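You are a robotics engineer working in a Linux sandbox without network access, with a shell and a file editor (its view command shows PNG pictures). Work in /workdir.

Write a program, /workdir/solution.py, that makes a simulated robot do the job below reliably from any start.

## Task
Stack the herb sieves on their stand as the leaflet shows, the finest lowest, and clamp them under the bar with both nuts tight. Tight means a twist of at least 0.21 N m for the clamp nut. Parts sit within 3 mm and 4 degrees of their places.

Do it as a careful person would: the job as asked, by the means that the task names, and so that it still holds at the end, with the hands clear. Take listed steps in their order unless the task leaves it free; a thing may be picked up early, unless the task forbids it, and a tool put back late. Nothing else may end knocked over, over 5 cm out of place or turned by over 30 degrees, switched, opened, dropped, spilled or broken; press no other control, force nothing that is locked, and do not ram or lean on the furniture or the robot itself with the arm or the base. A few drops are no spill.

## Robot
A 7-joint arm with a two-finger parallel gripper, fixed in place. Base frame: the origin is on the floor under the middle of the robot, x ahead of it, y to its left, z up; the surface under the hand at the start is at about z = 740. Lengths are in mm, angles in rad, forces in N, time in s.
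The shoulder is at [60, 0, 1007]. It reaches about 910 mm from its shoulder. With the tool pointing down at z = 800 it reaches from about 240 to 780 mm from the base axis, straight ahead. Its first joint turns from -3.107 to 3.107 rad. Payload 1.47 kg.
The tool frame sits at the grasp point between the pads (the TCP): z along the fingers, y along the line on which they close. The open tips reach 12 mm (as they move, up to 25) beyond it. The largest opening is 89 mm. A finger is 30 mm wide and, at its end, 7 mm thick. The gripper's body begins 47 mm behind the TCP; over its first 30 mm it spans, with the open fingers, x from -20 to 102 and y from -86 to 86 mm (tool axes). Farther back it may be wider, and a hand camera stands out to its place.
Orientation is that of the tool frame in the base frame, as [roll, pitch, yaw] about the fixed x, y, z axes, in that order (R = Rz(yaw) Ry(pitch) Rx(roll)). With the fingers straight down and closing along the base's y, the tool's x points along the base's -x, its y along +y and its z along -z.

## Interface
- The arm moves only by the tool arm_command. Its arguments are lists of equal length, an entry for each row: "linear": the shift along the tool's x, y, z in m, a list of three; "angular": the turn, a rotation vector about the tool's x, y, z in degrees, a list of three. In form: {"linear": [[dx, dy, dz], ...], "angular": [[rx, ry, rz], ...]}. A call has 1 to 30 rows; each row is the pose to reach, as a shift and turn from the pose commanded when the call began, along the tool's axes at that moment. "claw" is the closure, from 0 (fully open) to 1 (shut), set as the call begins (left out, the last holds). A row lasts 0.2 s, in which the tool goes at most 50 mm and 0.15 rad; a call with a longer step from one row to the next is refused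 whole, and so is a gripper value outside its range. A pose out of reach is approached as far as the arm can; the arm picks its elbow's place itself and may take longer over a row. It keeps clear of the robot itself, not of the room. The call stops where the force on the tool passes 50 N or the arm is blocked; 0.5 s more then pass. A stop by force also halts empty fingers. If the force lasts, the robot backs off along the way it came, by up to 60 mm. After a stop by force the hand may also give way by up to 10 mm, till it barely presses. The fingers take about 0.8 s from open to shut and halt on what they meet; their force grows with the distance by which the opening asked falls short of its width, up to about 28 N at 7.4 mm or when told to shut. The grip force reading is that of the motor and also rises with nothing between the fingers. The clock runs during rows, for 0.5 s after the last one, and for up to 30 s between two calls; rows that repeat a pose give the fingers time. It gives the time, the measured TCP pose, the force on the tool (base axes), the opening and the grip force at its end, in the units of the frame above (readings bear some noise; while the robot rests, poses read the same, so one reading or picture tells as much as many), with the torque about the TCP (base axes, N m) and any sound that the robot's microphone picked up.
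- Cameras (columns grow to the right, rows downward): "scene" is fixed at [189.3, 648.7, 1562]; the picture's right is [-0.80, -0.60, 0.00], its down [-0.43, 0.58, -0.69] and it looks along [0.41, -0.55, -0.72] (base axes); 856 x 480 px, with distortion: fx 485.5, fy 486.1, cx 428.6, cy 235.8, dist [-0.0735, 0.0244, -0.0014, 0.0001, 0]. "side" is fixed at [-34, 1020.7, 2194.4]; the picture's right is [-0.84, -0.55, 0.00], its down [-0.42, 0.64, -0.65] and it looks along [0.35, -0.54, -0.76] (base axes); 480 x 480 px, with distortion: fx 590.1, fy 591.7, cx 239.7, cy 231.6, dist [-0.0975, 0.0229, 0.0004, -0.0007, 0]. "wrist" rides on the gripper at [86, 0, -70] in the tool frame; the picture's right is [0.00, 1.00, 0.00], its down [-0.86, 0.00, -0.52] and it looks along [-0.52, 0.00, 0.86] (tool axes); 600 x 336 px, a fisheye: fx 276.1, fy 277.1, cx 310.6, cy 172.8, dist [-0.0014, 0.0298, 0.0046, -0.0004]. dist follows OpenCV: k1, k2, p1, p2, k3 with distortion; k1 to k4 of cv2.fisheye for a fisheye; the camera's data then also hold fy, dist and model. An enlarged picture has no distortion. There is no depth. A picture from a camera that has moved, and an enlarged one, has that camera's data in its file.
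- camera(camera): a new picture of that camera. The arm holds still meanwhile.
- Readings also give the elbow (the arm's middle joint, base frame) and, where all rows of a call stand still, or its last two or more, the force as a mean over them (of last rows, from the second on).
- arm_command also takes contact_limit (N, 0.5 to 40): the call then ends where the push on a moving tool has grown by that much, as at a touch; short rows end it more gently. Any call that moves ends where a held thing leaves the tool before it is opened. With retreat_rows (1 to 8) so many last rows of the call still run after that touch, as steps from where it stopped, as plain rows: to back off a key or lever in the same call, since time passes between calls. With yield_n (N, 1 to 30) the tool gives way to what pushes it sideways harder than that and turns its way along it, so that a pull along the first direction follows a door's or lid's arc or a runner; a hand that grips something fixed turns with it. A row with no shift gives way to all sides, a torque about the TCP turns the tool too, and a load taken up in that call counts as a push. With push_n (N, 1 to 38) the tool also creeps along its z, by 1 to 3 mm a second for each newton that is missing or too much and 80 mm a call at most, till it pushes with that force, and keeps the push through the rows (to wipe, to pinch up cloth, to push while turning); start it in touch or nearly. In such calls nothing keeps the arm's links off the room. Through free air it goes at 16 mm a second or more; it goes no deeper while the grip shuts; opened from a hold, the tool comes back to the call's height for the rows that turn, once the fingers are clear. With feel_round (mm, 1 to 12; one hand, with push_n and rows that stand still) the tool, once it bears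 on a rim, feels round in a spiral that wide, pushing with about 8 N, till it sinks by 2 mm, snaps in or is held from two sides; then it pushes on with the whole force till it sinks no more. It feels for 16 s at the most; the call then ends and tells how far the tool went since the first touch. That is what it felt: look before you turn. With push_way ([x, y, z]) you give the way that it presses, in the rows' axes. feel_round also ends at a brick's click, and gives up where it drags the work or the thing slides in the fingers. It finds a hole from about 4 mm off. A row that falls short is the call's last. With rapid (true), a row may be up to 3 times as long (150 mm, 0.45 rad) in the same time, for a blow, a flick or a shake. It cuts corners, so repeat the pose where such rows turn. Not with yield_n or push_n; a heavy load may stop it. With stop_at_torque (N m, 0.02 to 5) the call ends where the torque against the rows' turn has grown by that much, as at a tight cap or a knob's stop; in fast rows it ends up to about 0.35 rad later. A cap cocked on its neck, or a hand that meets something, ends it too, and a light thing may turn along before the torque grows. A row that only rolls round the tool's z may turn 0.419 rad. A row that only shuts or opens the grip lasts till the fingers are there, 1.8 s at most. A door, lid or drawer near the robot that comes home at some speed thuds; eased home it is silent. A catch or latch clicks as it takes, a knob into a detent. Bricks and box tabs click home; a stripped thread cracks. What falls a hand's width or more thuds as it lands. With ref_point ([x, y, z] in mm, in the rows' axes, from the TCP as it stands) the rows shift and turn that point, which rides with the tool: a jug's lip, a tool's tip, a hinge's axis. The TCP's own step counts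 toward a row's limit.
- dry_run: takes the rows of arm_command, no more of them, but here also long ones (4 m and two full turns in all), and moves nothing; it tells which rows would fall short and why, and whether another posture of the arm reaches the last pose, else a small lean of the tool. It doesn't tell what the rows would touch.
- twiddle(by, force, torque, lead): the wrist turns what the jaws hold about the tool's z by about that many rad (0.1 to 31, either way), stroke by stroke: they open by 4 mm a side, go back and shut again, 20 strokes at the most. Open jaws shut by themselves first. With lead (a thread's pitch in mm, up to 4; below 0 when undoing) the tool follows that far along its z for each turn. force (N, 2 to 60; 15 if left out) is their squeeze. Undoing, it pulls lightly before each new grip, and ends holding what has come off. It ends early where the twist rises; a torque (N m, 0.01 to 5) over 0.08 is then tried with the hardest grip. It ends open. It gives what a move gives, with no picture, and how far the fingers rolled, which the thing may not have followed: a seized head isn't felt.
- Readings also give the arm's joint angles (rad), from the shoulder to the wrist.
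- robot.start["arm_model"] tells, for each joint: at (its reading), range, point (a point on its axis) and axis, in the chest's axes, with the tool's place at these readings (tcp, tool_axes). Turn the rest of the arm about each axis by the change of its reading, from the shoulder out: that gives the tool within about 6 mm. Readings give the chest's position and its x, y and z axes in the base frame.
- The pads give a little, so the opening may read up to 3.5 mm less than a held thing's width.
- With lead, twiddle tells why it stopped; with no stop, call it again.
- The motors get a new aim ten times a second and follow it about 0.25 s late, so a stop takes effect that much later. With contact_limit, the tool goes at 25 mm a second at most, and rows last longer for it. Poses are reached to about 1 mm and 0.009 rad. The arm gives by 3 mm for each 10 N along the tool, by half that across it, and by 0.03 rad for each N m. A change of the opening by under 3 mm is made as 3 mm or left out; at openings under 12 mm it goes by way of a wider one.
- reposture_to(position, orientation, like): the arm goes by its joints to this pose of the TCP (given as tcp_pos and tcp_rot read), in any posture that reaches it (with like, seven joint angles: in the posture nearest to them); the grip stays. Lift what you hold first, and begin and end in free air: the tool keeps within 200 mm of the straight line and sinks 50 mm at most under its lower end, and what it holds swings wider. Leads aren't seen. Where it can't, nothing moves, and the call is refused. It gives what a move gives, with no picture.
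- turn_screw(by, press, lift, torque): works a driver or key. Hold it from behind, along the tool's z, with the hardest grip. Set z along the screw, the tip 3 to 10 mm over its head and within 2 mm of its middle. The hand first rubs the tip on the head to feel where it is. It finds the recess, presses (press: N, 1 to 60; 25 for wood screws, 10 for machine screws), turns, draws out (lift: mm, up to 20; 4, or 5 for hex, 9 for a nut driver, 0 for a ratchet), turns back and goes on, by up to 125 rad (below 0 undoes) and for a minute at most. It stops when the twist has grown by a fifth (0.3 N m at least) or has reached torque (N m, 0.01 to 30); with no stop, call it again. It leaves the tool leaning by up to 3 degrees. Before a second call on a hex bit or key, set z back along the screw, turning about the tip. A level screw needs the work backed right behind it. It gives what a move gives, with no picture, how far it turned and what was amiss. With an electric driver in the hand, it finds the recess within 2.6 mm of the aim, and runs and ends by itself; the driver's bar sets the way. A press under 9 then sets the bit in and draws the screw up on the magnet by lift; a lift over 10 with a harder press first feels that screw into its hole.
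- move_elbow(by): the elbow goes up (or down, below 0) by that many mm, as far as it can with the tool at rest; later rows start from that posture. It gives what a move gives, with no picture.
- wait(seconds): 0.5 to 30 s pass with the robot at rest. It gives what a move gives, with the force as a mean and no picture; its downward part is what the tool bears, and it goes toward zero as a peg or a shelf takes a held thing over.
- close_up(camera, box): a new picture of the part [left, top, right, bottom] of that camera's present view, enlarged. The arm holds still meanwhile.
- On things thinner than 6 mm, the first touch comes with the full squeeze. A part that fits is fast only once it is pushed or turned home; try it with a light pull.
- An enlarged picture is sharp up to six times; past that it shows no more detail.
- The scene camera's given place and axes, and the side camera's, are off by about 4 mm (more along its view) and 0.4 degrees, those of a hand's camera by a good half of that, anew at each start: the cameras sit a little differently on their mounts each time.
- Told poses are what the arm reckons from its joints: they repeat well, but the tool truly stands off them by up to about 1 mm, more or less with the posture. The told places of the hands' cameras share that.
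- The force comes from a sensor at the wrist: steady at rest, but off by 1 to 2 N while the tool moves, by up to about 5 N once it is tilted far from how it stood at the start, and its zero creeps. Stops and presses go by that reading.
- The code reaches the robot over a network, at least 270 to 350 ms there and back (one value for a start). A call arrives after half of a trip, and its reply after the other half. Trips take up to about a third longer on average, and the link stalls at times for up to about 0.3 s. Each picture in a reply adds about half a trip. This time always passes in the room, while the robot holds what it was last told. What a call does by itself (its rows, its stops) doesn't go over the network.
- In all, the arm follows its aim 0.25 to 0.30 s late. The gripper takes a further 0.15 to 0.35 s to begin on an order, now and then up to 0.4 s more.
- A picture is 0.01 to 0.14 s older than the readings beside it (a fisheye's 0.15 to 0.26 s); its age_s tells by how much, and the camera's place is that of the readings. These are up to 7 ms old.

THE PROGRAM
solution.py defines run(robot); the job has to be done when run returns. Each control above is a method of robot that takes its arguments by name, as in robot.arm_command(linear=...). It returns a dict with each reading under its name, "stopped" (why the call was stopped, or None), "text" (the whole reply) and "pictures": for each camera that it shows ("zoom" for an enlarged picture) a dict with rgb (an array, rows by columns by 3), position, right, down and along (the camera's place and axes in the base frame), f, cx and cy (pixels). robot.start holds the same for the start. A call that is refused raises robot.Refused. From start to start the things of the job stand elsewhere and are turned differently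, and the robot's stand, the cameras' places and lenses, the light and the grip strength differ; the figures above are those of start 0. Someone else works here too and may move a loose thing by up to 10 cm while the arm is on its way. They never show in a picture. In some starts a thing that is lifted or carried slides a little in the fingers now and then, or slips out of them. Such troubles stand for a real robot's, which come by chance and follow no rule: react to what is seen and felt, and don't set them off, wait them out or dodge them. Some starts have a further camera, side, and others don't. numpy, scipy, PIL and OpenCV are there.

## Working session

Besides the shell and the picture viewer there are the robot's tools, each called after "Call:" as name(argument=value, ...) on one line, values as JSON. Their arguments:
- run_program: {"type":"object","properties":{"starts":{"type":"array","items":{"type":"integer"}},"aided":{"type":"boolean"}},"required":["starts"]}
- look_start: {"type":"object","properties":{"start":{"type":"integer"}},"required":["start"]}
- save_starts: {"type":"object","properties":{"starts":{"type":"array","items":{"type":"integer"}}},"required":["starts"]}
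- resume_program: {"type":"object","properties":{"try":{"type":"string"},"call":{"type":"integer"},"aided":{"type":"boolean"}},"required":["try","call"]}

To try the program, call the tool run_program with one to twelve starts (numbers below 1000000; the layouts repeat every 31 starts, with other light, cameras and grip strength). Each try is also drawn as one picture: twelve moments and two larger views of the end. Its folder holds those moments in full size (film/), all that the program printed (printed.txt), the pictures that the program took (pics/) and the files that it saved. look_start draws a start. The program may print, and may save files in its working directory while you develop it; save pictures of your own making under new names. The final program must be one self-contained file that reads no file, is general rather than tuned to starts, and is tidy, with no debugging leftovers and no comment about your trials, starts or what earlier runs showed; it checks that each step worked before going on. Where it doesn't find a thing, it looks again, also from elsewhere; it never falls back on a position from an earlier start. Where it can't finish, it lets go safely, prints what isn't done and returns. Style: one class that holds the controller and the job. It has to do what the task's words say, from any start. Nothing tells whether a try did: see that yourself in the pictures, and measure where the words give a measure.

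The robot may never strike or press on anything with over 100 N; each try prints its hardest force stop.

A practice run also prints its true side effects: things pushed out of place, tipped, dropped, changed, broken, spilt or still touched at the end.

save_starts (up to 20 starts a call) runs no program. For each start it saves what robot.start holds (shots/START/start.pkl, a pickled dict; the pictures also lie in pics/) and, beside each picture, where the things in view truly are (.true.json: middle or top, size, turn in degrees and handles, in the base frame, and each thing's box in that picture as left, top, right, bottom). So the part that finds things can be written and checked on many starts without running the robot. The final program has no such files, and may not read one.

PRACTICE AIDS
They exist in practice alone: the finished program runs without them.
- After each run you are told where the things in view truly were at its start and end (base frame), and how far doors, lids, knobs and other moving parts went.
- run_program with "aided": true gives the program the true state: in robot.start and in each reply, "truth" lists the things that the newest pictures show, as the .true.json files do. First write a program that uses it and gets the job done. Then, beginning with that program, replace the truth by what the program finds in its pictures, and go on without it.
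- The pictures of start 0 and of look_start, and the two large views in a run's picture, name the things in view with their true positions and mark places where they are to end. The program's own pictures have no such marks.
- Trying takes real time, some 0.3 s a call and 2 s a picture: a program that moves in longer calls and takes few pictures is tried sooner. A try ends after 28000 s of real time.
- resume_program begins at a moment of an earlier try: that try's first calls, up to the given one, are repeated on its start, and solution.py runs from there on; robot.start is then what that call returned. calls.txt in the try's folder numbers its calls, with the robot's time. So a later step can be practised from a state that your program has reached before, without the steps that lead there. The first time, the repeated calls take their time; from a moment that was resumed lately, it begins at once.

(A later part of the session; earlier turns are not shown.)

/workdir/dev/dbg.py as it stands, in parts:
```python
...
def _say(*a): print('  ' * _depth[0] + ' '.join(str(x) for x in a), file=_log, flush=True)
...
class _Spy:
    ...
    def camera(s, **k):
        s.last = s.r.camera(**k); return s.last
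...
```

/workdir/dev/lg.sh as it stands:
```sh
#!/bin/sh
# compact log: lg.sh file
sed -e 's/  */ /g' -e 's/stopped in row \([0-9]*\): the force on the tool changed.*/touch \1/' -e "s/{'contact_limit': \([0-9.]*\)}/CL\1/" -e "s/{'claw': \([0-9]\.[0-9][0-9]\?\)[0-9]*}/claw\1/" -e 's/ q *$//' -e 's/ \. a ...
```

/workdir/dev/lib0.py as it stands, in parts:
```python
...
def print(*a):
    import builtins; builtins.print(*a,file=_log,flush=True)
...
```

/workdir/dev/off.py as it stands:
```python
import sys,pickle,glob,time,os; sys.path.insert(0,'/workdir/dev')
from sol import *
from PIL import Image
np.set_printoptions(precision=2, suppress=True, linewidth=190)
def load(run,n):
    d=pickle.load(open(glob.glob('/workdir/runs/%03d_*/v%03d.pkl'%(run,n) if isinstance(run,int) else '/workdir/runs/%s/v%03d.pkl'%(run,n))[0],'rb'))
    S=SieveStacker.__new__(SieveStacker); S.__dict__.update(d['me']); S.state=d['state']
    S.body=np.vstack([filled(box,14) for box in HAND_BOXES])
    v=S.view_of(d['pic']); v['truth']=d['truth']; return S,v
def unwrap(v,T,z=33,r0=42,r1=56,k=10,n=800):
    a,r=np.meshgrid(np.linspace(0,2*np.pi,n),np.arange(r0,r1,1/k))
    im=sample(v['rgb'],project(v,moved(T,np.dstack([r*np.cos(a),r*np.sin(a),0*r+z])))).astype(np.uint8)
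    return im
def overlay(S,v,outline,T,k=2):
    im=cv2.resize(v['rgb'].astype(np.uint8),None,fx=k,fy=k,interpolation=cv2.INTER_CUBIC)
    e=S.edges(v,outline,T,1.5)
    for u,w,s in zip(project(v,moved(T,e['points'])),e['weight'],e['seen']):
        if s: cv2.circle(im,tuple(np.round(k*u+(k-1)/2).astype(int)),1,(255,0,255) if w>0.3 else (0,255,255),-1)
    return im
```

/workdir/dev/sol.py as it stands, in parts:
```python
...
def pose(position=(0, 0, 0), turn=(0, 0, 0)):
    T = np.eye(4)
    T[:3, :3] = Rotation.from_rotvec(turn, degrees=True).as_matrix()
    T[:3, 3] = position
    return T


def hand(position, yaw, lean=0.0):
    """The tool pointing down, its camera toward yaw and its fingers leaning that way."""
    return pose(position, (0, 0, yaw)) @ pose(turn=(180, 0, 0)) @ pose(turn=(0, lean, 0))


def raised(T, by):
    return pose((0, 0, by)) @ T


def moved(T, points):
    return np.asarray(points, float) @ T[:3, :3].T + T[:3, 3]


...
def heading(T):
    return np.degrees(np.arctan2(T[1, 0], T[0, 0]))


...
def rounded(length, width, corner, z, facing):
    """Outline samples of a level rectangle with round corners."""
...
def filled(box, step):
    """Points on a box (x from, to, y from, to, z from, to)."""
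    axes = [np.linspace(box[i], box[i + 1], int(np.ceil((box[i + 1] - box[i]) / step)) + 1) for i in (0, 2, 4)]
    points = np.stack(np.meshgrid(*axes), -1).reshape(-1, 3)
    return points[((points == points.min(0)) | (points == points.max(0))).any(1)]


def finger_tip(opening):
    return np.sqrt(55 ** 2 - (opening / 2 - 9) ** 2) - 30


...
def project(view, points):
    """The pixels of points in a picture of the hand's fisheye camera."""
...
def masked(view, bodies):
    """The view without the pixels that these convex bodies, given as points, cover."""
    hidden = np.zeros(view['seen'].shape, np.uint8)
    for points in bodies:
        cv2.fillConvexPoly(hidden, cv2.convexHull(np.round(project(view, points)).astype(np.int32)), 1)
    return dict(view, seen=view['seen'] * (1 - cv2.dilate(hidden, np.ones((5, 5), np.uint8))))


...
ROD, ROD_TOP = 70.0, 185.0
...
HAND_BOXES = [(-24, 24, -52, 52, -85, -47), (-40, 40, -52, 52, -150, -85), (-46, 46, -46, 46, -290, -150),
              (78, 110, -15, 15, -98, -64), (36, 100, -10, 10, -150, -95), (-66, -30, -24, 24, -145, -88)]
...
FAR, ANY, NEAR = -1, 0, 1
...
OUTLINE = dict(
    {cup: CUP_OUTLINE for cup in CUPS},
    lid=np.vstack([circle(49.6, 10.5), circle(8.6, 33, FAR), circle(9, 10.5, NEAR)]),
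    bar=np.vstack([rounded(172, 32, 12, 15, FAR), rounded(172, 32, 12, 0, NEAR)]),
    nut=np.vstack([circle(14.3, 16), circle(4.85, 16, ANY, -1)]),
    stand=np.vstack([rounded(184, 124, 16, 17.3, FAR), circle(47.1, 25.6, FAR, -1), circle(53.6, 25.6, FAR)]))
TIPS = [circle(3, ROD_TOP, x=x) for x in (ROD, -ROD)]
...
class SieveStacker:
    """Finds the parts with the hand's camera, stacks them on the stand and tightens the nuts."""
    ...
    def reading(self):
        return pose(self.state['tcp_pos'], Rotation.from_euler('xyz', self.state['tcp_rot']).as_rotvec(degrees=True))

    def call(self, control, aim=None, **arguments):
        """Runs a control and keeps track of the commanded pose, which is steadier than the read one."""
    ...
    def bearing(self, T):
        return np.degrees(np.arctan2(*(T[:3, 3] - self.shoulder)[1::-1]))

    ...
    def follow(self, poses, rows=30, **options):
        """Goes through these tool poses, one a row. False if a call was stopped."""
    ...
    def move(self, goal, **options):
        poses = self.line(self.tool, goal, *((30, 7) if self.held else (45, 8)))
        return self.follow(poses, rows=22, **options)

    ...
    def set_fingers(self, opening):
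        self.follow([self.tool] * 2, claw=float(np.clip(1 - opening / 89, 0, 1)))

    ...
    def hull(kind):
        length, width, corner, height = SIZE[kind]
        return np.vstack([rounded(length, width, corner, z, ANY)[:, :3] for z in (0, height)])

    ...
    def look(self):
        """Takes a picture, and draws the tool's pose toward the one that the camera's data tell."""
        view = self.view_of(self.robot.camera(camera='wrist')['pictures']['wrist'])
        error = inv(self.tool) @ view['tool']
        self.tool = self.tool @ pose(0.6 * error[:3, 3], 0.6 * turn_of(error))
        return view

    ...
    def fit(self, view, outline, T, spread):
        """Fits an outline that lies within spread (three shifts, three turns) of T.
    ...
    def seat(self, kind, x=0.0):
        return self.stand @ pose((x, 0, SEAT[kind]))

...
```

```bash
cd /workdir; tail -3 runs/013_start5/calls.txt | cut -c1-200
cat > dev/exp.py <<'EOF'

def _restore(robot, path):
    d = _pickle.load(open(path, 'rb'))
    S = SieveStacker.__new__(SieveStacker); S.__dict__.update(d['me']); S.robot = robot; S.state = robot.start if 'tcp_pos' in robot.start else d['state']
    S.body = np.vstack([filled(box, 14) for box in HAND_BOXES]); S.tool = S.reading()
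    return S
def spin(S, angle, step=22, **k):
    n = int(abs(angle) / step - 1e-6) + 1
    T = S.tool
    return S.follow([T @ pose(turn=(0, 0, angle * i / n)) for i in range(1, n + 1)], rows=min(30, int(170 / step)), **k)
def yaws(S):
    r = S.robot.camera(camera='wrist')
    _say('YAW', [(t['name'][6:9], t['yaw'], t['tilt']) for t in r['truth'] if 'nut' in t['name'] or 'stand' in t['name'] or 'bar' in t['name']], 'hand %.1f' % heading(S.reading()))
EOF
cat dev/sol.py dev/dbg.py dev/exp.py > solution.py; cat >> solution.py <<'EOF'
def _run(robot):
    S = _restore(robot, '/workdir/runs/012_start5/v058.pkl')
    axis = S.seat('nut', ROD)
    tool = hand((*axis[:2, 3], 914.5 + 4.5 + finger_tip(29.6)), S.bearing(axis))
    S.move(tool); S.set_fingers(0); S.call('wait', seconds=1); yaws(S)
    for i in range(7):
        spin(S, -20, 4); yaws(S)
    for i in range(16):
        spin(S, 10, 2); yaws(S)
    for lim in (0.25, 0.3, 0.35, 0.4, 0.5):
        S.set_fingers(40); S.move(tool); S.set_fingers(0); S.call('wait', seconds=1)
        spin(S, 20, 1, stop_at_torque=lim); yaws(S)
    S.set_fingers(44); S.move(raised(S.tool, 30)); S.look()
EOF
```

```text
298 762.8 s arm_command
299 763.8 s arm_command
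300 764.1 s camera
```

Call:
resume_program(try="013_start5", call=299, aided=true)

```text
start 5: the program ran to its end; ended at 880 s after 83 calls; force stops 0; side effects: none; picture: runs/014_start5/film.png
truly, at the start (base frame, mm): sieve stand middle [503.0, 74.0, 832.0], turned -162.0 degrees; catch pan middle [398.0, -257.0, 756.0], turned -143.0 degrees; blue sieve middle [496.0, 274.0, 756.0], turned 162.0 degrees; green sieve middle [567.0, -158.0, 756.0], turned -172.0 degrees; yellow sieve middle [711.0, -158.0, 756.0], turned -88.0 degrees; red sieve middle [544.0, -360.0, 756.0], turned -88.0 degrees; sieve lid middle [804.0, 244.0, 756.0], turned 76.0 degrees; clamp bar middle [695.0, 61.0, 747.0], turned -120.0 degrees; clamp nut middle [698.0, 259.0, 748.0], turned 143.0 degrees; clamp nut middle [597.0, 328.0, 748.0], turned 59.0 degrees
truly, at the end (base frame, mm): sieve stand middle [502.0, 74.0, 832.0], turned -162.0 degrees; catch pan middle [503.0, 74.0, 775.0], turned -90.0 degrees; blue sieve middle [503.0, 74.0, 801.0], turned 147.0 degrees; green sieve middle [503.0, 74.0, 827.0], turned -138.0 degrees; yellow sieve middle [503.0, 74.0, 853.0], turned -41.0 degrees; red sieve middle [502.0, 74.0, 879.0], turned -35.0 degrees; sieve lid middle [502.0, 73.0, 906.0], turned 75.0 degrees; clamp bar middle [503.0, 74.0, 907.0], turned -163.0 degrees; clamp nut middle [436.0, 53.0, 922.0], turned 153.0 degrees; clamp nut middle [569.0, 95.0, 923.0], turned -177.0 degrees; leaflet middle [877.0, -77.0, 873.0], turned -89.0 degrees
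```

```bash
cd /workdir; dev/lg.sh runs/014_start5/log.txt | sed -e 's/rd \[[^]]*\]//' -e 's/<[0-9. ]*y/y/' -e "s/('ve ', //; s/('bar', /bar(/; s/('nut', /nut(/g" | awk '/YAW/{print prev, $0; next} {if (prev!="" && last) print prev; prev=$0; last=0}' | cut -c1-260
```

```text
. wait {'seconds': 1} y10.6 s0.1>  F [-0.3, 1.7, 0.1] T [0.24, 0.07, -0.01] op 29.6 YAW [('sta', -162.0, 0), bar(-162.0, 0), nut(153.0, 0), nut(-177.0, 0)] hand 10.6
. arm_c 5 y30.6 s0.1>  F [-0.2, 1.0, 0.1] T [0.0, 0.0, -0.13] op 28.8 YAW [('sta', -162.0, 0), bar(-162.0, 0), nut(153.0, 0), nut(-165.0, 0)] hand 30.2
. arm_c 5 y50.6 s0.1>  F [1.2, 0.3, 0.1] T [0.05, 0.02, -0.21] op 28.8 YAW [('sta', -162.0, 0), bar(-162.0, 0), nut(153.0, 0), nut(-145.0, 0)] hand 50.0
. arm_c 5 y70.6 s0.1>  F [0.5, -0.1, 0.0] T [-0.01, 0.0, -0.11] op 28.8 YAW [('sta', -162.0, 0), bar(-162.0, 0), nut(153.0, 0), nut(-125.0, 0)] hand 70.1
. arm_c 5 y90.6 s0.1>  F [1.1, -0.1, -0.1] T [-0.04, -0.02, -0.11] op 28.8 YAW [('sta', -162.0, 0), bar(-162.0, 0), nut(153.0, 0), nut(-105.0, 0)] hand 90.3
. arm_c 5 y110.6 s0.1>  F [3.5, -0.3, -0.1] T [0.03, 0.06, -0.13] op 28.8 YAW [('sta', -162.0, 0), bar(-162.0, 0), nut(153.0, 0), nut(-85.0, 0)] hand 110.0
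. arm_c 5 y130.6 s0.1>  F [2.8, -0.3, 1.1] T [0.05, 0.08, -0.08] op 28.8 YAW [('sta', -162.0, 0), bar(-162.0, 0), nut(153.0, 0), nut(-65.0, 0)] hand 130.3
. arm_c 5 y150.6 s0.1>  F [3.7, 0.9, 0.4] T [-0.04, -0.13, -0.06] op 28.8 YAW [('sta', -162.0, 0), bar(-162.0, 0), nut(153.0, 0), nut(-45.0, 0)] hand 150.3
. arm_c 5 y140.6 s0.1>  F [3.8, 0.5, 0.7] T [-0.04, -0.09, 0.1] op 28.8 YAW [('sta', -162.0, 0), bar(-162.0, 0), nut(153.0, 0), nut(-55.0, 0)] hand 141.0
. arm_c 5 y130.6 s0.1>  F [3.1, -0.6, 1.6] T [0.02, 0.11, 0.17] op 28.8 YAW [('sta', -162.0, 0), bar(-162.0, 0), nut(153.0, 0), nut(-64.0, 0)] hand 130.9
. arm_c 5 y120.6 s0.1>  F [3.4, -1.2, 1.7] T [0.06, 0.07, 0.15] op 28.8 YAW [('sta', -162.0, 0), bar(-162.0, 0), nut(153.0, 0), nut(-74.0, 0)] hand 120.8
. arm_c 5 y110.6 s0.1>  F [3.9, -0.6, -0.2] T [-0.02, -0.15, 0.16] op 28.8 YAW [('sta', -162.0, 0), bar(-162.0, 0), nut(153.0, 0), nut(-84.0, 0)] hand 110.8
. arm_c 5 y100.6 s0.1>  F [3.9, -0.9, 0.2] T [-0.07, -0.05, 0.18] op 28.8 YAW [('sta', -162.0, 0), bar(-162.0, 0), nut(153.0, 0), nut(-94.0, 0)] hand 100.8
. arm_c 5 y90.6 s0.1>  F [0.2, -1.0, 0.5] T [0.03, -0.04, 0.17] op 28.8 YAW [('sta', -162.0, 0), bar(-163.0, 0), nut(153.0, 0), nut(-104.0, 0)] hand 90.5
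. arm_c 5 y80.6 s0.1>  F [0.1, -0.3, 0.2] T [-0.08, -0.02, 0.24] op 28.8 YAW [('sta', -162.0, 0), bar(-163.0, 0), nut(153.0, 0), nut(-114.0, 0)] hand 80.7
. arm_c 5 y70.6 s0.1>  F [0.7, -0.5, -0.2] T [-0.01, -0.03, 0.24] op 28.8 YAW [('sta', -162.0, 0), bar(-163.0, 0), nut(153.0, 0), nut(-124.0, 0)] hand 70.8
. arm_c 5 y60.6 s0.1>  F [-0.3, -0.5, 0.0] T [0.04, 0.05, 0.22] op 28.8 YAW [('sta', -162.0, 0), bar(-163.0, 0), nut(153.0, 0), nut(-133.0, 0)] hand 60.9
. arm_c 5 y50.6 s0.1>  F [0.1, -0.3, -0.1] T [0.0, -0.01, 0.32] op 29.2 YAW [('sta', -162.0, 0), bar(-163.0, 0), nut(153.0, 0), nut(-143.0, 0)] hand 51.0
. arm_c 5 y40.6 s0.1>  F [0.0, 0.2, -0.1] T [0.05, 0.03, 0.32] op 29.2 YAW [('sta', -162.0, 0), bar(-163.0, 0), nut(153.0, 0), nut(-153.0, 0)] hand 40.9
. arm_c 5 y30.6 s0.1>  F [0.1, -0.8, -0.2] T [0.02, 0.04, 0.21] op 29.2 YAW [('sta', -162.0, 0), bar(-163.0, 0), nut(153.0, 0), nut(-163.0, 0)] hand 31.0
. arm_c 5 y20.6 s0.1>  F [-0.1, -0.4, -0.3] T [0.13, 0.01, 0.28] op 29.2 YAW [('sta', -162.0, 0), bar(-163.0, 0), nut(153.0, 0), nut(-172.0, 0)] hand 21.0
. arm_c 5 y10.6 s0.1>  F [-1.0, -0.2, 0.1] T [0.09, 0.05, 0.38] op 29.6 YAW [('sta', -162.0, 0), bar(-163.0, 0), nut(153.0, 0), nut(-177.0, 0)] hand 11.1
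. arm_c 5 y0.6 s0.1>  F [0.2, 0.1, -0.1] T [0.03, 0.01, 0.23] op 30.0 YAW [('sta', -162.0, 0), bar(-163.0, 0), nut(153.0, 0), nut(-177.0, 0)] hand 0.7
. arm_c 5 y-9.4 s0.1>  F [0.9, 2.1, -0.1] T [0.03, 0.01, 0.04] op 29.2 YAW [('sta', -162.0, 0), bar(-163.0, 0), nut(153.0, 0), nut(-177.0, 0)] hand -9.4
. arm_c 20 {'stop_at_torque': 0.25} y10.0 s0.3>  F [-0.5, 1.3, 0.1] T [-0.04, 0.01, -0.08] op 29.6 q STOP stopped in row 3: the torque grew by the amount asked; the commanded pose is now the measured one  YAW [('sta', -162.0, 0), bar(-163.0, 0), nut(153.0, 0),
. arm_c 20 {'stop_at_torque': 0.3} y-9.3 s0.0>  F [-0.2, 3.3, -0.2] T [0.09, 0.0, 0.06] op 29.2 YAW [('sta', -162.0, 0), bar(-163.0, 0), nut(153.0, 0), nut(-177.0, 0)] hand -9.3
. arm_c 20 {'stop_at_torque': 0.35} y9.9 s0.2>  F [0.0, 1.8, -0.3] T [0.07, -0.01, -0.1] op 29.6 q STOP stopped in row 3: the torque grew by the amount asked; the commanded pose is now the measured one  YAW [('sta', -162.0, 0), bar(-163.0, 0), nut(153.0, 0), n
. arm_c 20 {'stop_at_torque': 0.4} y-9.3 s0.2>  F [-0.2, 3.3, -0.2] T [0.12, 0.0, 0.06] op 29.2 YAW [('sta', -162.0, 0), bar(-163.0, 0), nut(153.0, 0), nut(-177.0, 0)] hand -8.9
. arm_c 20 {'stop_at_torque': 0.5} y-9.2 s0.4>  F [-0.5, 3.8, -0.2] T [0.2, 0.01, 0.06] op 29.2 YAW [('sta', -162.0, 0), bar(-163.0, 0), nut(153.0, 0), nut(-177.0, 0)] hand -9.3
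```

```bash
cd /workdir; cat dev/sol.py dev/dbg.py dev/exp.py > solution.py; cat >> solution.py <<'EOF'
def goto(S, x, roll):
    axis = S.seat('nut', x)
    tool = hand((*axis[:2, 3], 914.5 + 4.5 + finger_tip(29.6)), S.bearing(axis) + roll)
    S.set_fingers(44)
    if norm(S.tool[:2, 3] - tool[:2, 3]) > 10:
        S.move(raised(S.tool, 973 - S.tool[2, 3])); S.move(raised(tool, 30))
    S.move(tool); S.set_fingers(0); S.call('wait', seconds=0.5)
def _run(robot):
    S = _restore(robot, '/workdir/runs/012_start5/v058.pkl')
    _say('YAW ---- B curve with A tight')
    goto(S, -ROD, 0); yaws(S)
    for i in range(5): spin(S, -20, 4); yaws(S)
    for i in range(8): spin(S, 15, 3); yaws(S)
    _say('YAW ---- B loose')
    for i in range(2):
        goto(S, -ROD, -135); spin(S, -270, 10); yaws(S)
    _say('YAW ---- A curve with B loose')
    goto(S, ROD, 140); yaws(S)
    for i in range(18): spin(S, 15, 3); yaws(S)
    S.set_fingers(44); S.move(raised(S.tool, 30)); S.look()
EOF
```

```text
(no output)
```

Call:
resume_program(try="013_start5", call=299, aided=true)

```text
start 5: the program ran to its end; ended at 896 s after 94 calls; force stops 0; side effects: none; picture: runs/015_start5/film.png
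truly, at the start (base frame, mm): sieve stand middle [503.0, 74.0, 832.0], turned -162.0 degrees; catch pan middle [398.0, -257.0, 756.0], turned -143.0 degrees; blue sieve middle [496.0, 274.0, 756.0], turned 162.0 degrees; green sieve middle [567.0, -158.0, 756.0], turned -172.0 degrees; yellow sieve middle [711.0, -158.0, 756.0], turned -88.0 degrees; red sieve middle [544.0, -360.0, 756.0], turned -88.0 degrees; sieve lid middle [804.0, 244.0, 756.0], turned 76.0 degrees; clamp bar middle [695.0, 61.0, 747.0], turned -120.0 degrees; clamp nut middle [698.0, 259.0, 748.0], turned 143.0 degrees; clamp nut middle [597.0, 328.0, 748.0], turned 59.0 degrees
truly, at the end (base frame, mm): sieve stand middle [502.0, 74.0, 832.0], turned -162.0 degrees; catch pan middle [503.0, 74.0, 775.0], turned -90.0 degrees; blue sieve middle [503.0, 74.0, 801.0], turned 147.0 degrees; green sieve middle [503.0, 74.0, 827.0], turned -138.0 degrees; yellow sieve middle [503.0, 74.0, 853.0], turned -41.0 degrees; red sieve middle [502.0, 74.0, 879.0], turned -34.0 degrees; sieve lid middle [502.0, 73.0, 906.0], turned 75.0 degrees; clamp bar middle [503.0, 74.0, 907.0], turned -163.0 degrees; clamp nut middle [436.0, 53.0, 922.0], turned 156.0 degrees; clamp nut middle [569.0, 95.0, 923.0], turned -177.0 degrees; leaflet middle [877.0, -77.0, 873.0], turned -89.0 degrees
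```

```bash
cd /workdir; cat > dev/ly.sh <<'EOF'
dev/lg.sh $1 | sed -e 's/rd \[[^]]*\]//' -e 's/<[0-9. ]*y/y/' -e "s/('sta', /sta(/; s/('bar', /bar(/; s/('nut', /nut(/g" | awk '/YAW/{print prev, $0; next} {prev=$0}' | sed -e 's/^. arm_c//' -e 's/s0.[0-9]>//' -e 's/\.0,/,/g' | cut -c1-200
EOF
sh dev/ly.sh runs/015_start5/log.txt
```

```text
 YAW ---- B curve with A tight
. wait {'seconds': 0.5} y8.1   F [-0.2, 1.8, 0.3] T [0.2, 0.09, -0.06] op 29.6 YAW [sta(-162, 0), bar(-162, 0), nut(153, 0), nut(-177, 0)] hand 8.1
 5 y28.1   F [0.1, -0.2, 0.0] T [-0.02, 0.03, -0.27] op 29.6 YAW [sta(-162, 0), bar(-162, 0), nut(153, 0), nut(-177, 0)] hand 27.2
 5 y48.1   F [0, 0.1, 0.0] T [0.01, 0.01, -0.21] op 29.2 YAW [sta(-162, 0), bar(-162, 0), nut(153, 0), nut(-177, 0)] hand 47.5
 5 y68.1   F [0.1, -0.3, -0.3] T [-0.02, 0.01, -0.16] op 30.0 YAW [sta(-162, 0), bar(-162, 0), nut(154, 0), nut(-177, 0)] hand 67.3
 5 y88.1   F [2.1, -1.4, 0.0] T [-0.05, 0.01, -0.27] op 29.6 YAW [sta(-162, 0), bar(-162, 0), nut(154, 0), nut(-177, 0)] hand 87.3
 5 y108.1   F [2.9, -0.9, -0.1] T [-0.03, 0.01, -0.07] op 29.2 YAW [sta(-162, 0), bar(-162, 0), nut(154, 0), nut(-177, 0)] hand 107.6
 5 y93.1   F [2.8, 0.5, -0.2] T [0.03, -0.15, 0.22] op 30.0 YAW [sta(-162, 0), bar(-162, 0), nut(154, 0), nut(-177, 0)] hand 93.1
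 5 y78.1   F [3.4, -0.9, -0.3] T [0, -0.04, 0.35] op 29.2 YAW [sta(-162, 0), bar(-162, 0), nut(154, 0), nut(-177, 0)] hand 78.3
 5 y63.1   F [0.2, -0.2, 0.0] T [0.01, -0.02, 0.26] op 30.0 YAW [sta(-162, 0), bar(-162, 0), nut(154, 0), nut(-177, 0)] hand 63.3
 5 y48.1   F [0.3, -0.4, -0.2] T [0.03, 0.04, 0.33] op 28.8 YAW [sta(-162, 0), bar(-162, 0), nut(154, 0), nut(-177, 0)] hand 48.3
 5 y33.1   F [0.2, -0.5, -0.1] T [0, 0.04, 0.2] op 30.0 YAW [sta(-162, 0), bar(-162, 0), nut(154, 0), nut(-177, 0)] hand 33.3
 5 y18.1   F [0.1, -0.7, -0.1] T [0.04, 0.02, 0.33] op 28.8 YAW [sta(-162, 0), bar(-162, 0), nut(154, 0), nut(-177, 0)] hand 18.4
 5 y3.1   F [0.2, -0.3, -0.1] T [-0.05, 0, 0.21] op 30.0 YAW [sta(-162, 0), bar(-162, 0), nut(154, 0), nut(-177, 0)] hand 3.0
 5 y-11.9   F [0.1, -0.6, -0.1] T [0.07, 0.01, 0.28] op 28.8 YAW [sta(-162, 0), bar(-162, 0), nut(154, 0), nut(-177, 0)] hand -11.5
 5 y-11.9   F [0.1, -0.6, -0.1] T [0.07, 0.01, 0.28] op 28.8 YAW ---- B loose
 10 y142.4   F [-0.3, 1.7, 1.9] T [0.12, -0.07, -0.36] op 29.2 YAW [sta(-162, 0), bar(-162, 0), nut(155, 0), nut(-177, 0)] hand 142.3
 10 y142.8   F [2.5, 0.6, -0.2] T [0, -0.03, -0.26] op 29.2 YAW [sta(-162, 0), bar(-162, 0), nut(156, 0), nut(-177, 0)] hand 142.6
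 10 y142.8   F [2.5, 0.6, -0.2] T [0, -0.03, -0.26] op 29.2 YAW ---- A curve with B loose
. wait {'seconds': 0.5} y150.5   F [0.9, 0.9, -0.1] T [0.13, 0.03, -0.02] op 30.0 YAW [sta(-162, 0), bar(-162, 0), nut(156, 0), nut(-177, 0)] hand 150.5
 5 y135.5   F [1.4, 2.2, -0.1] T [0.03, -0.01, 0.38] op 29.2 YAW [sta(-162, 0), bar(-162, 0), nut(156, 0), nut(-177, 0)] hand 136.4
 5 y120.5   F [1.9, 2.5, -0.2] T [0.12, -0.09, 0.24] op 30.0 YAW [sta(-162, 0), bar(-163, 0), nut(156, 0), nut(-177, 0)] hand 121.1
 5 y105.5   F [3.5, 1.2, -0.1] T [0.07, 0.09, 0.36] op 29.2 YAW [sta(-162, 0), bar(-163, 0), nut(156, 0), nut(-177, 0)] hand 106.2
 5 y90.5   F [0.6, 0.3, -0.2] T [0.04, -0.01, 0.23] op 30.0 YAW [sta(-162, 0), bar(-163, 0), nut(156, 0), nut(-177, 0)] hand 90.9
 5 y75.5   F [0.4, -0.3, -0.4] T [0.04, 0.05, 0.39] op 29.2 YAW [sta(-162, 0), bar(-163, 0), nut(156, 0), nut(-177, 0)] hand 76.1
 5 y60.5   F [-0.1, -0.2, -0.1] T [0.03, 0.04, 0.23] op 30.0 YAW [sta(-162, 0), bar(-163, 0), nut(156, 0), nut(-177, 0)] hand 61.2
 5 y45.5   F [0.1, -0.7, -0.1] T [0.07, 0.01, 0.4] op 29.2 YAW [sta(-162, 0), bar(-163, 0), nut(156, 0), nut(-177, 0)] hand 46.2
 5 y30.5   F [0, -0.3, -0.3] T [0.04, 0.02, 0.24] op 30.0 YAW [sta(-162, 0), bar(-163, 0), nut(156, 0), nut(-177, 0)] hand 30.9
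 5 y15.5   F [0.1, -0.5, -0.4] T [0.04, 0.01, 0.37] op 29.2 YAW [sta(-162, 0), bar(-163, 0), nut(156, 0), nut(-177, 0)] hand 16.4
 5 y0.5   F [-0.1, -0.4, -0.2] T [0.04, 0, 0.23] op 30.0 YAW [sta(-162, 0), bar(-163, 0), nut(156, 0), nut(-177, 0)] hand 1.2
 5 y-14.5   F [-0.1, -0.5, -0.1] T [0.04, -0.01, 0.37] op 29.2 YAW [sta(-162, 0), bar(-163, 0), nut(156, 0), nut(-177, 0)] hand -13.5
 5 y-29.5   F [0.3, 0.3, -0.2] T [0.05, 0, 0.24] op 30.0 YAW [sta(-162, 0), bar(-163, 0), nut(156, 0), nut(-177, 0)] hand -29.0
 5 y-44.5   F [1.3, 2.1, -0.2] T [0.07, -0.01, 0.38] op 29.2 YAW [sta(-162, 0), bar(-163, 0), nut(156, 0), nut(-177, 0)] hand -43.5
 5 y-59.5   F [1.7, 2.4, -0.1] T [0.06, 0, 0.24] op 30.0 YAW [sta(-162, 0), bar(-163, 0), nut(156, 0), nut(-177, 0)] hand -59.1
 5 y-74.5   F [2.9, 0.4, -0.3] T [0.08, 0.06, 0.34] op 29.2 YAW [sta(-162, 0), bar(-163, 0), nut(156, 0), nut(-177, 0)] hand -73.6
 5 y-89.5   F [2, 0.6, -0.2] T [0.08, 0.03, 0.24] op 30.0 YAW [sta(-162, 0), bar(-163, 0), nut(156, 0), nut(-177, 0)] hand -89.0
 5 y-104.5   F [-0.5, -1.3, 0.1] T [0.04, 0.01, 0.35] op 29.2 YAW [sta(-162, 0), bar(-163, 0), nut(156, 0), nut(-177, 0)] hand -103.6
 5 y-119.5   F [0, -0.7, -0.3] T [0.06, -0.01, 0.22] op 30.0 YAW [sta(-162, 0), bar(-163, 0), nut(156, 0), nut(-177, 0)] hand -119.2
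```

```bash
cd /workdir; cat > /tmp/t2.py <<'EOF'
import sys; sys.path.insert(0,'/workdir/dev')
from off import *
import re
ims=[]
for run in ('012_start5','012_start9'):
    txt=open('/workdir/runs/%s/log.txt'%run).read()
    cal=None
    for f in sorted(glob.glob('/workdir/runs/%s/v*.pkl'%run)):
        n=int(f[-7:-4]); S,v=load(run,n)
        if S.held is None or S.tool[2,3]<790 or norm(S.tool[:2,3]-S.stand[:2,3])>80: continue
        if cal is None: cal=S.stand
        near=[moved(v['tool']@S.in_hand,S.hull(S.held))]+[moved(S.seat('nut',x),S.hull('nut')) for x in S.nuts]
        stack=[moved(S.seat(k),S.hull(k)) for k in S.stacked]
        rods=[moved(S.stand,filled((x-4,x+4,-4,4,z,z+40),40)) for x in (ROD,-ROD) for z in (25,65,105,145)]
        m=masked(v,near+stack+rods)
        out=[]
        for z0 in (None,0,2):
            o=OUTLINE['stand'] if z0 is None else np.vstack([OUTLINE['stand'],rounded(184,124,16,z0,NEAR)])
            T,q=S.fit(m,o,cal,(4,4,0,0,0,1.5)); d=inv(cal)@T
            out.append('%5.1f %5.1f %5.2f q%.2f'%(d[0,3],d[1,3],heading(d),q))
        for tip,x in zip(TIPS,(ROD,-ROD)):
            T,q=S.fit(masked(v,near),tip,cal,(4,4,0,0,0,0)); d=inv(cal)@T
            out.append('%5.1f %5.1f q%.2f'%(d[0,3],d[1,3],q))
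            if S.held in('nut','bar') and q>0.3:
                u=project(v,moved(T,[[x,0,ROD_TOP]]))[0]*6+2.5
                im=overlay(S,v,tip,T,6); im=np.pad(im,((100,100),(100,100),(0,0)))[int(u[1]):int(u[1])+200,int(u[0]):int(u[0])+200]
                if im.shape==(200,200,3): ims.append(im)
        print(run,n,'%-6s'%S.held,' | '.join(out))
while len(ims)%6: ims.append(0*ims[0])
Image.fromarray(np.vstack([np.hstack(ims[i:i+6]) for i in range(0,len(ims),6)])).save('/tmp/tips.png')
EOF
python3 /tmp/t2.py
```

```text
012_start5 11 pan     -0.2   0.0  0.10 q0.89 |  -0.2   0.0  0.10 q0.89 |  -0.2   0.0  0.10 q0.89 |   0.0   0.0 q0.00 |   0.0   0.0 q0.00
012_start5 16 blue     0.2   0.5 -0.06 q0.87 |   0.2   0.5 -0.06 q0.87 |   0.2   0.5 -0.06 q0.87 |   0.0   0.0 q0.00 |   0.0   0.0 q0.00
012_start5 21 green   -0.1  -0.0 -0.12 q0.89 |  -0.1  -0.0 -0.12 q0.89 |  -0.1  -0.0 -0.12 q0.89 |  -3.9   3.3 q0.10 |   0.0   0.0 q0.00
012_start5 26 yellow   0.1  -0.1  0.11 q0.95 |   0.1  -0.1  0.11 q0.95 |   0.1  -0.1  0.11 q0.95 |   0.2   0.2 q0.96 |   0.0   0.0 q0.00
012_start5 31 red      0.0   0.1  0.08 q0.94 |   0.0   0.1  0.08 q0.94 |   0.0   0.1  0.08 q0.94 |   0.2  -0.0 q0.93 |   0.0   0.0 q0.00
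012_start5 39 lid      0.5  -0.1  0.11 q0.94 |   0.5  -0.1  0.11 q0.94 |   0.5  -0.1  0.11 q0.94 |   0.6   0.1 q0.72 |   5.2  -0.8 q0.73
012_start5 44 bar      0.2  -0.2  0.04 q0.63 |   0.2  -0.2  0.04 q0.63 |   0.2  -0.2  0.04 q0.63 |   0.0   0.0 q0.00 |   0.0   0.0 q0.00
012_start5 49 nut     -0.2   0.8 -0.09 q0.53 |  -0.2   0.8 -0.09 q0.53 |  -0.2   0.8 -0.09 q0.53 |  -2.8   4.3 q0.66 |   4.7  -3.9 q0.51
012_start5 55 nut     -0.4   0.5  0.15 q0.76 |   0.0   0.5  0.14 q0.96 |  -0.2   0.5  0.15 q0.97 |   0.0   0.0 q0.00 |  -0.4   0.5 q0.71
012_start9 11 pan     -0.1  -0.3  0.04 q0.84 |  -0.1  -0.3  0.04 q0.84 |  -0.1  -0.3  0.04 q0.84 |   0.0   0.0 q0.00 |   0.0   0.0 q0.00
012_start9 16 blue     0.1  -0.1  0.25 q0.90 |   0.1  -0.1  0.25 q0.90 |   0.1  -0.1  0.25 q0.90 |   0.0   0.0 q0.00 |   0.0   0.0 q0.00
012_start9 21 green    0.1   0.0  0.18 q0.90 |   0.1   0.0  0.18 q0.90 |   0.1   0.0  0.18 q0.90 |   0.2  -0.5 q0.86 |   0.0   0.0 q0.00
012_start9 26 yellow   0.0   0.0  0.10 q0.93 |   0.0   0.0  0.10 q0.93 |   0.0   0.0  0.10 q0.93 |   0.5   0.3 q0.84 |   0.0   0.0 q0.00
012_start9 34 red      0.1   0.1  0.13 q0.92 |   0.1   0.1  0.13 q0.92 |   0.1   0.1  0.13 q0.92 |   0.5   0.2 q0.85 |   0.0   0.0 q0.00
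012_start9 44 lid      0.0  -0.4  0.44 q0.90 |   0.0  -0.4  0.44 q0.90 |   0.0  -0.4  0.44 q0.90 |   0.2   0.3 q0.76 |  -0.2   0.1 q0.75
012_start9 49 bar      0.4  -0.3  0.40 q0.89 |   0.4  -0.3  0.40 q0.89 |   0.4  -0.3  0.40 q0.89 |   0.0   0.0 q0.00 |   0.0   0.0 q0.00
012_start9 54 nut     -0.4  -0.7  0.61 q0.48 |  -0.5  -0.5  0.26 q0.74 |  -0.5  -0.4  0.26 q0.74 |  -0.4   1.3 q0.69 |  -0.5  -0.2 q0.76
012_start9 60 nut      0.9  -0.3 -0.15 q0.31 |   0.5  -0.3  0.10 q0.96 |   0.4  -0.2  0.10 q0.95 |   0.0   0.0 q0.00 |   0.5   1.1 q0.64
012_start9 64 nut      0.5  -0.2 -0.18 q0.31 |   0.4  -0.3  0.18 q0.97 |   0.3  -0.2  0.17 q0.97 |   0.0   0.0 q0.00 |   0.4   1.4 q0.64
012_start9 68 nut      0.9  -0.4 -0.21 q0.30 |   0.4  -0.3  0.15 q0.96 |   0.3  -0.2  0.15 q0.96 |   0.0   0.0 q0.00 |   0.5   1.7 q0.64
012_start9 72 nut      1.0  -0.6 -0.31 q0.29 |   0.5  -0.4  0.15 q0.96 |   0.4  -0.3  0.16 q0.95 |   0.0   0.0 q0.00 |  -3.7   4.3 q0.59
```

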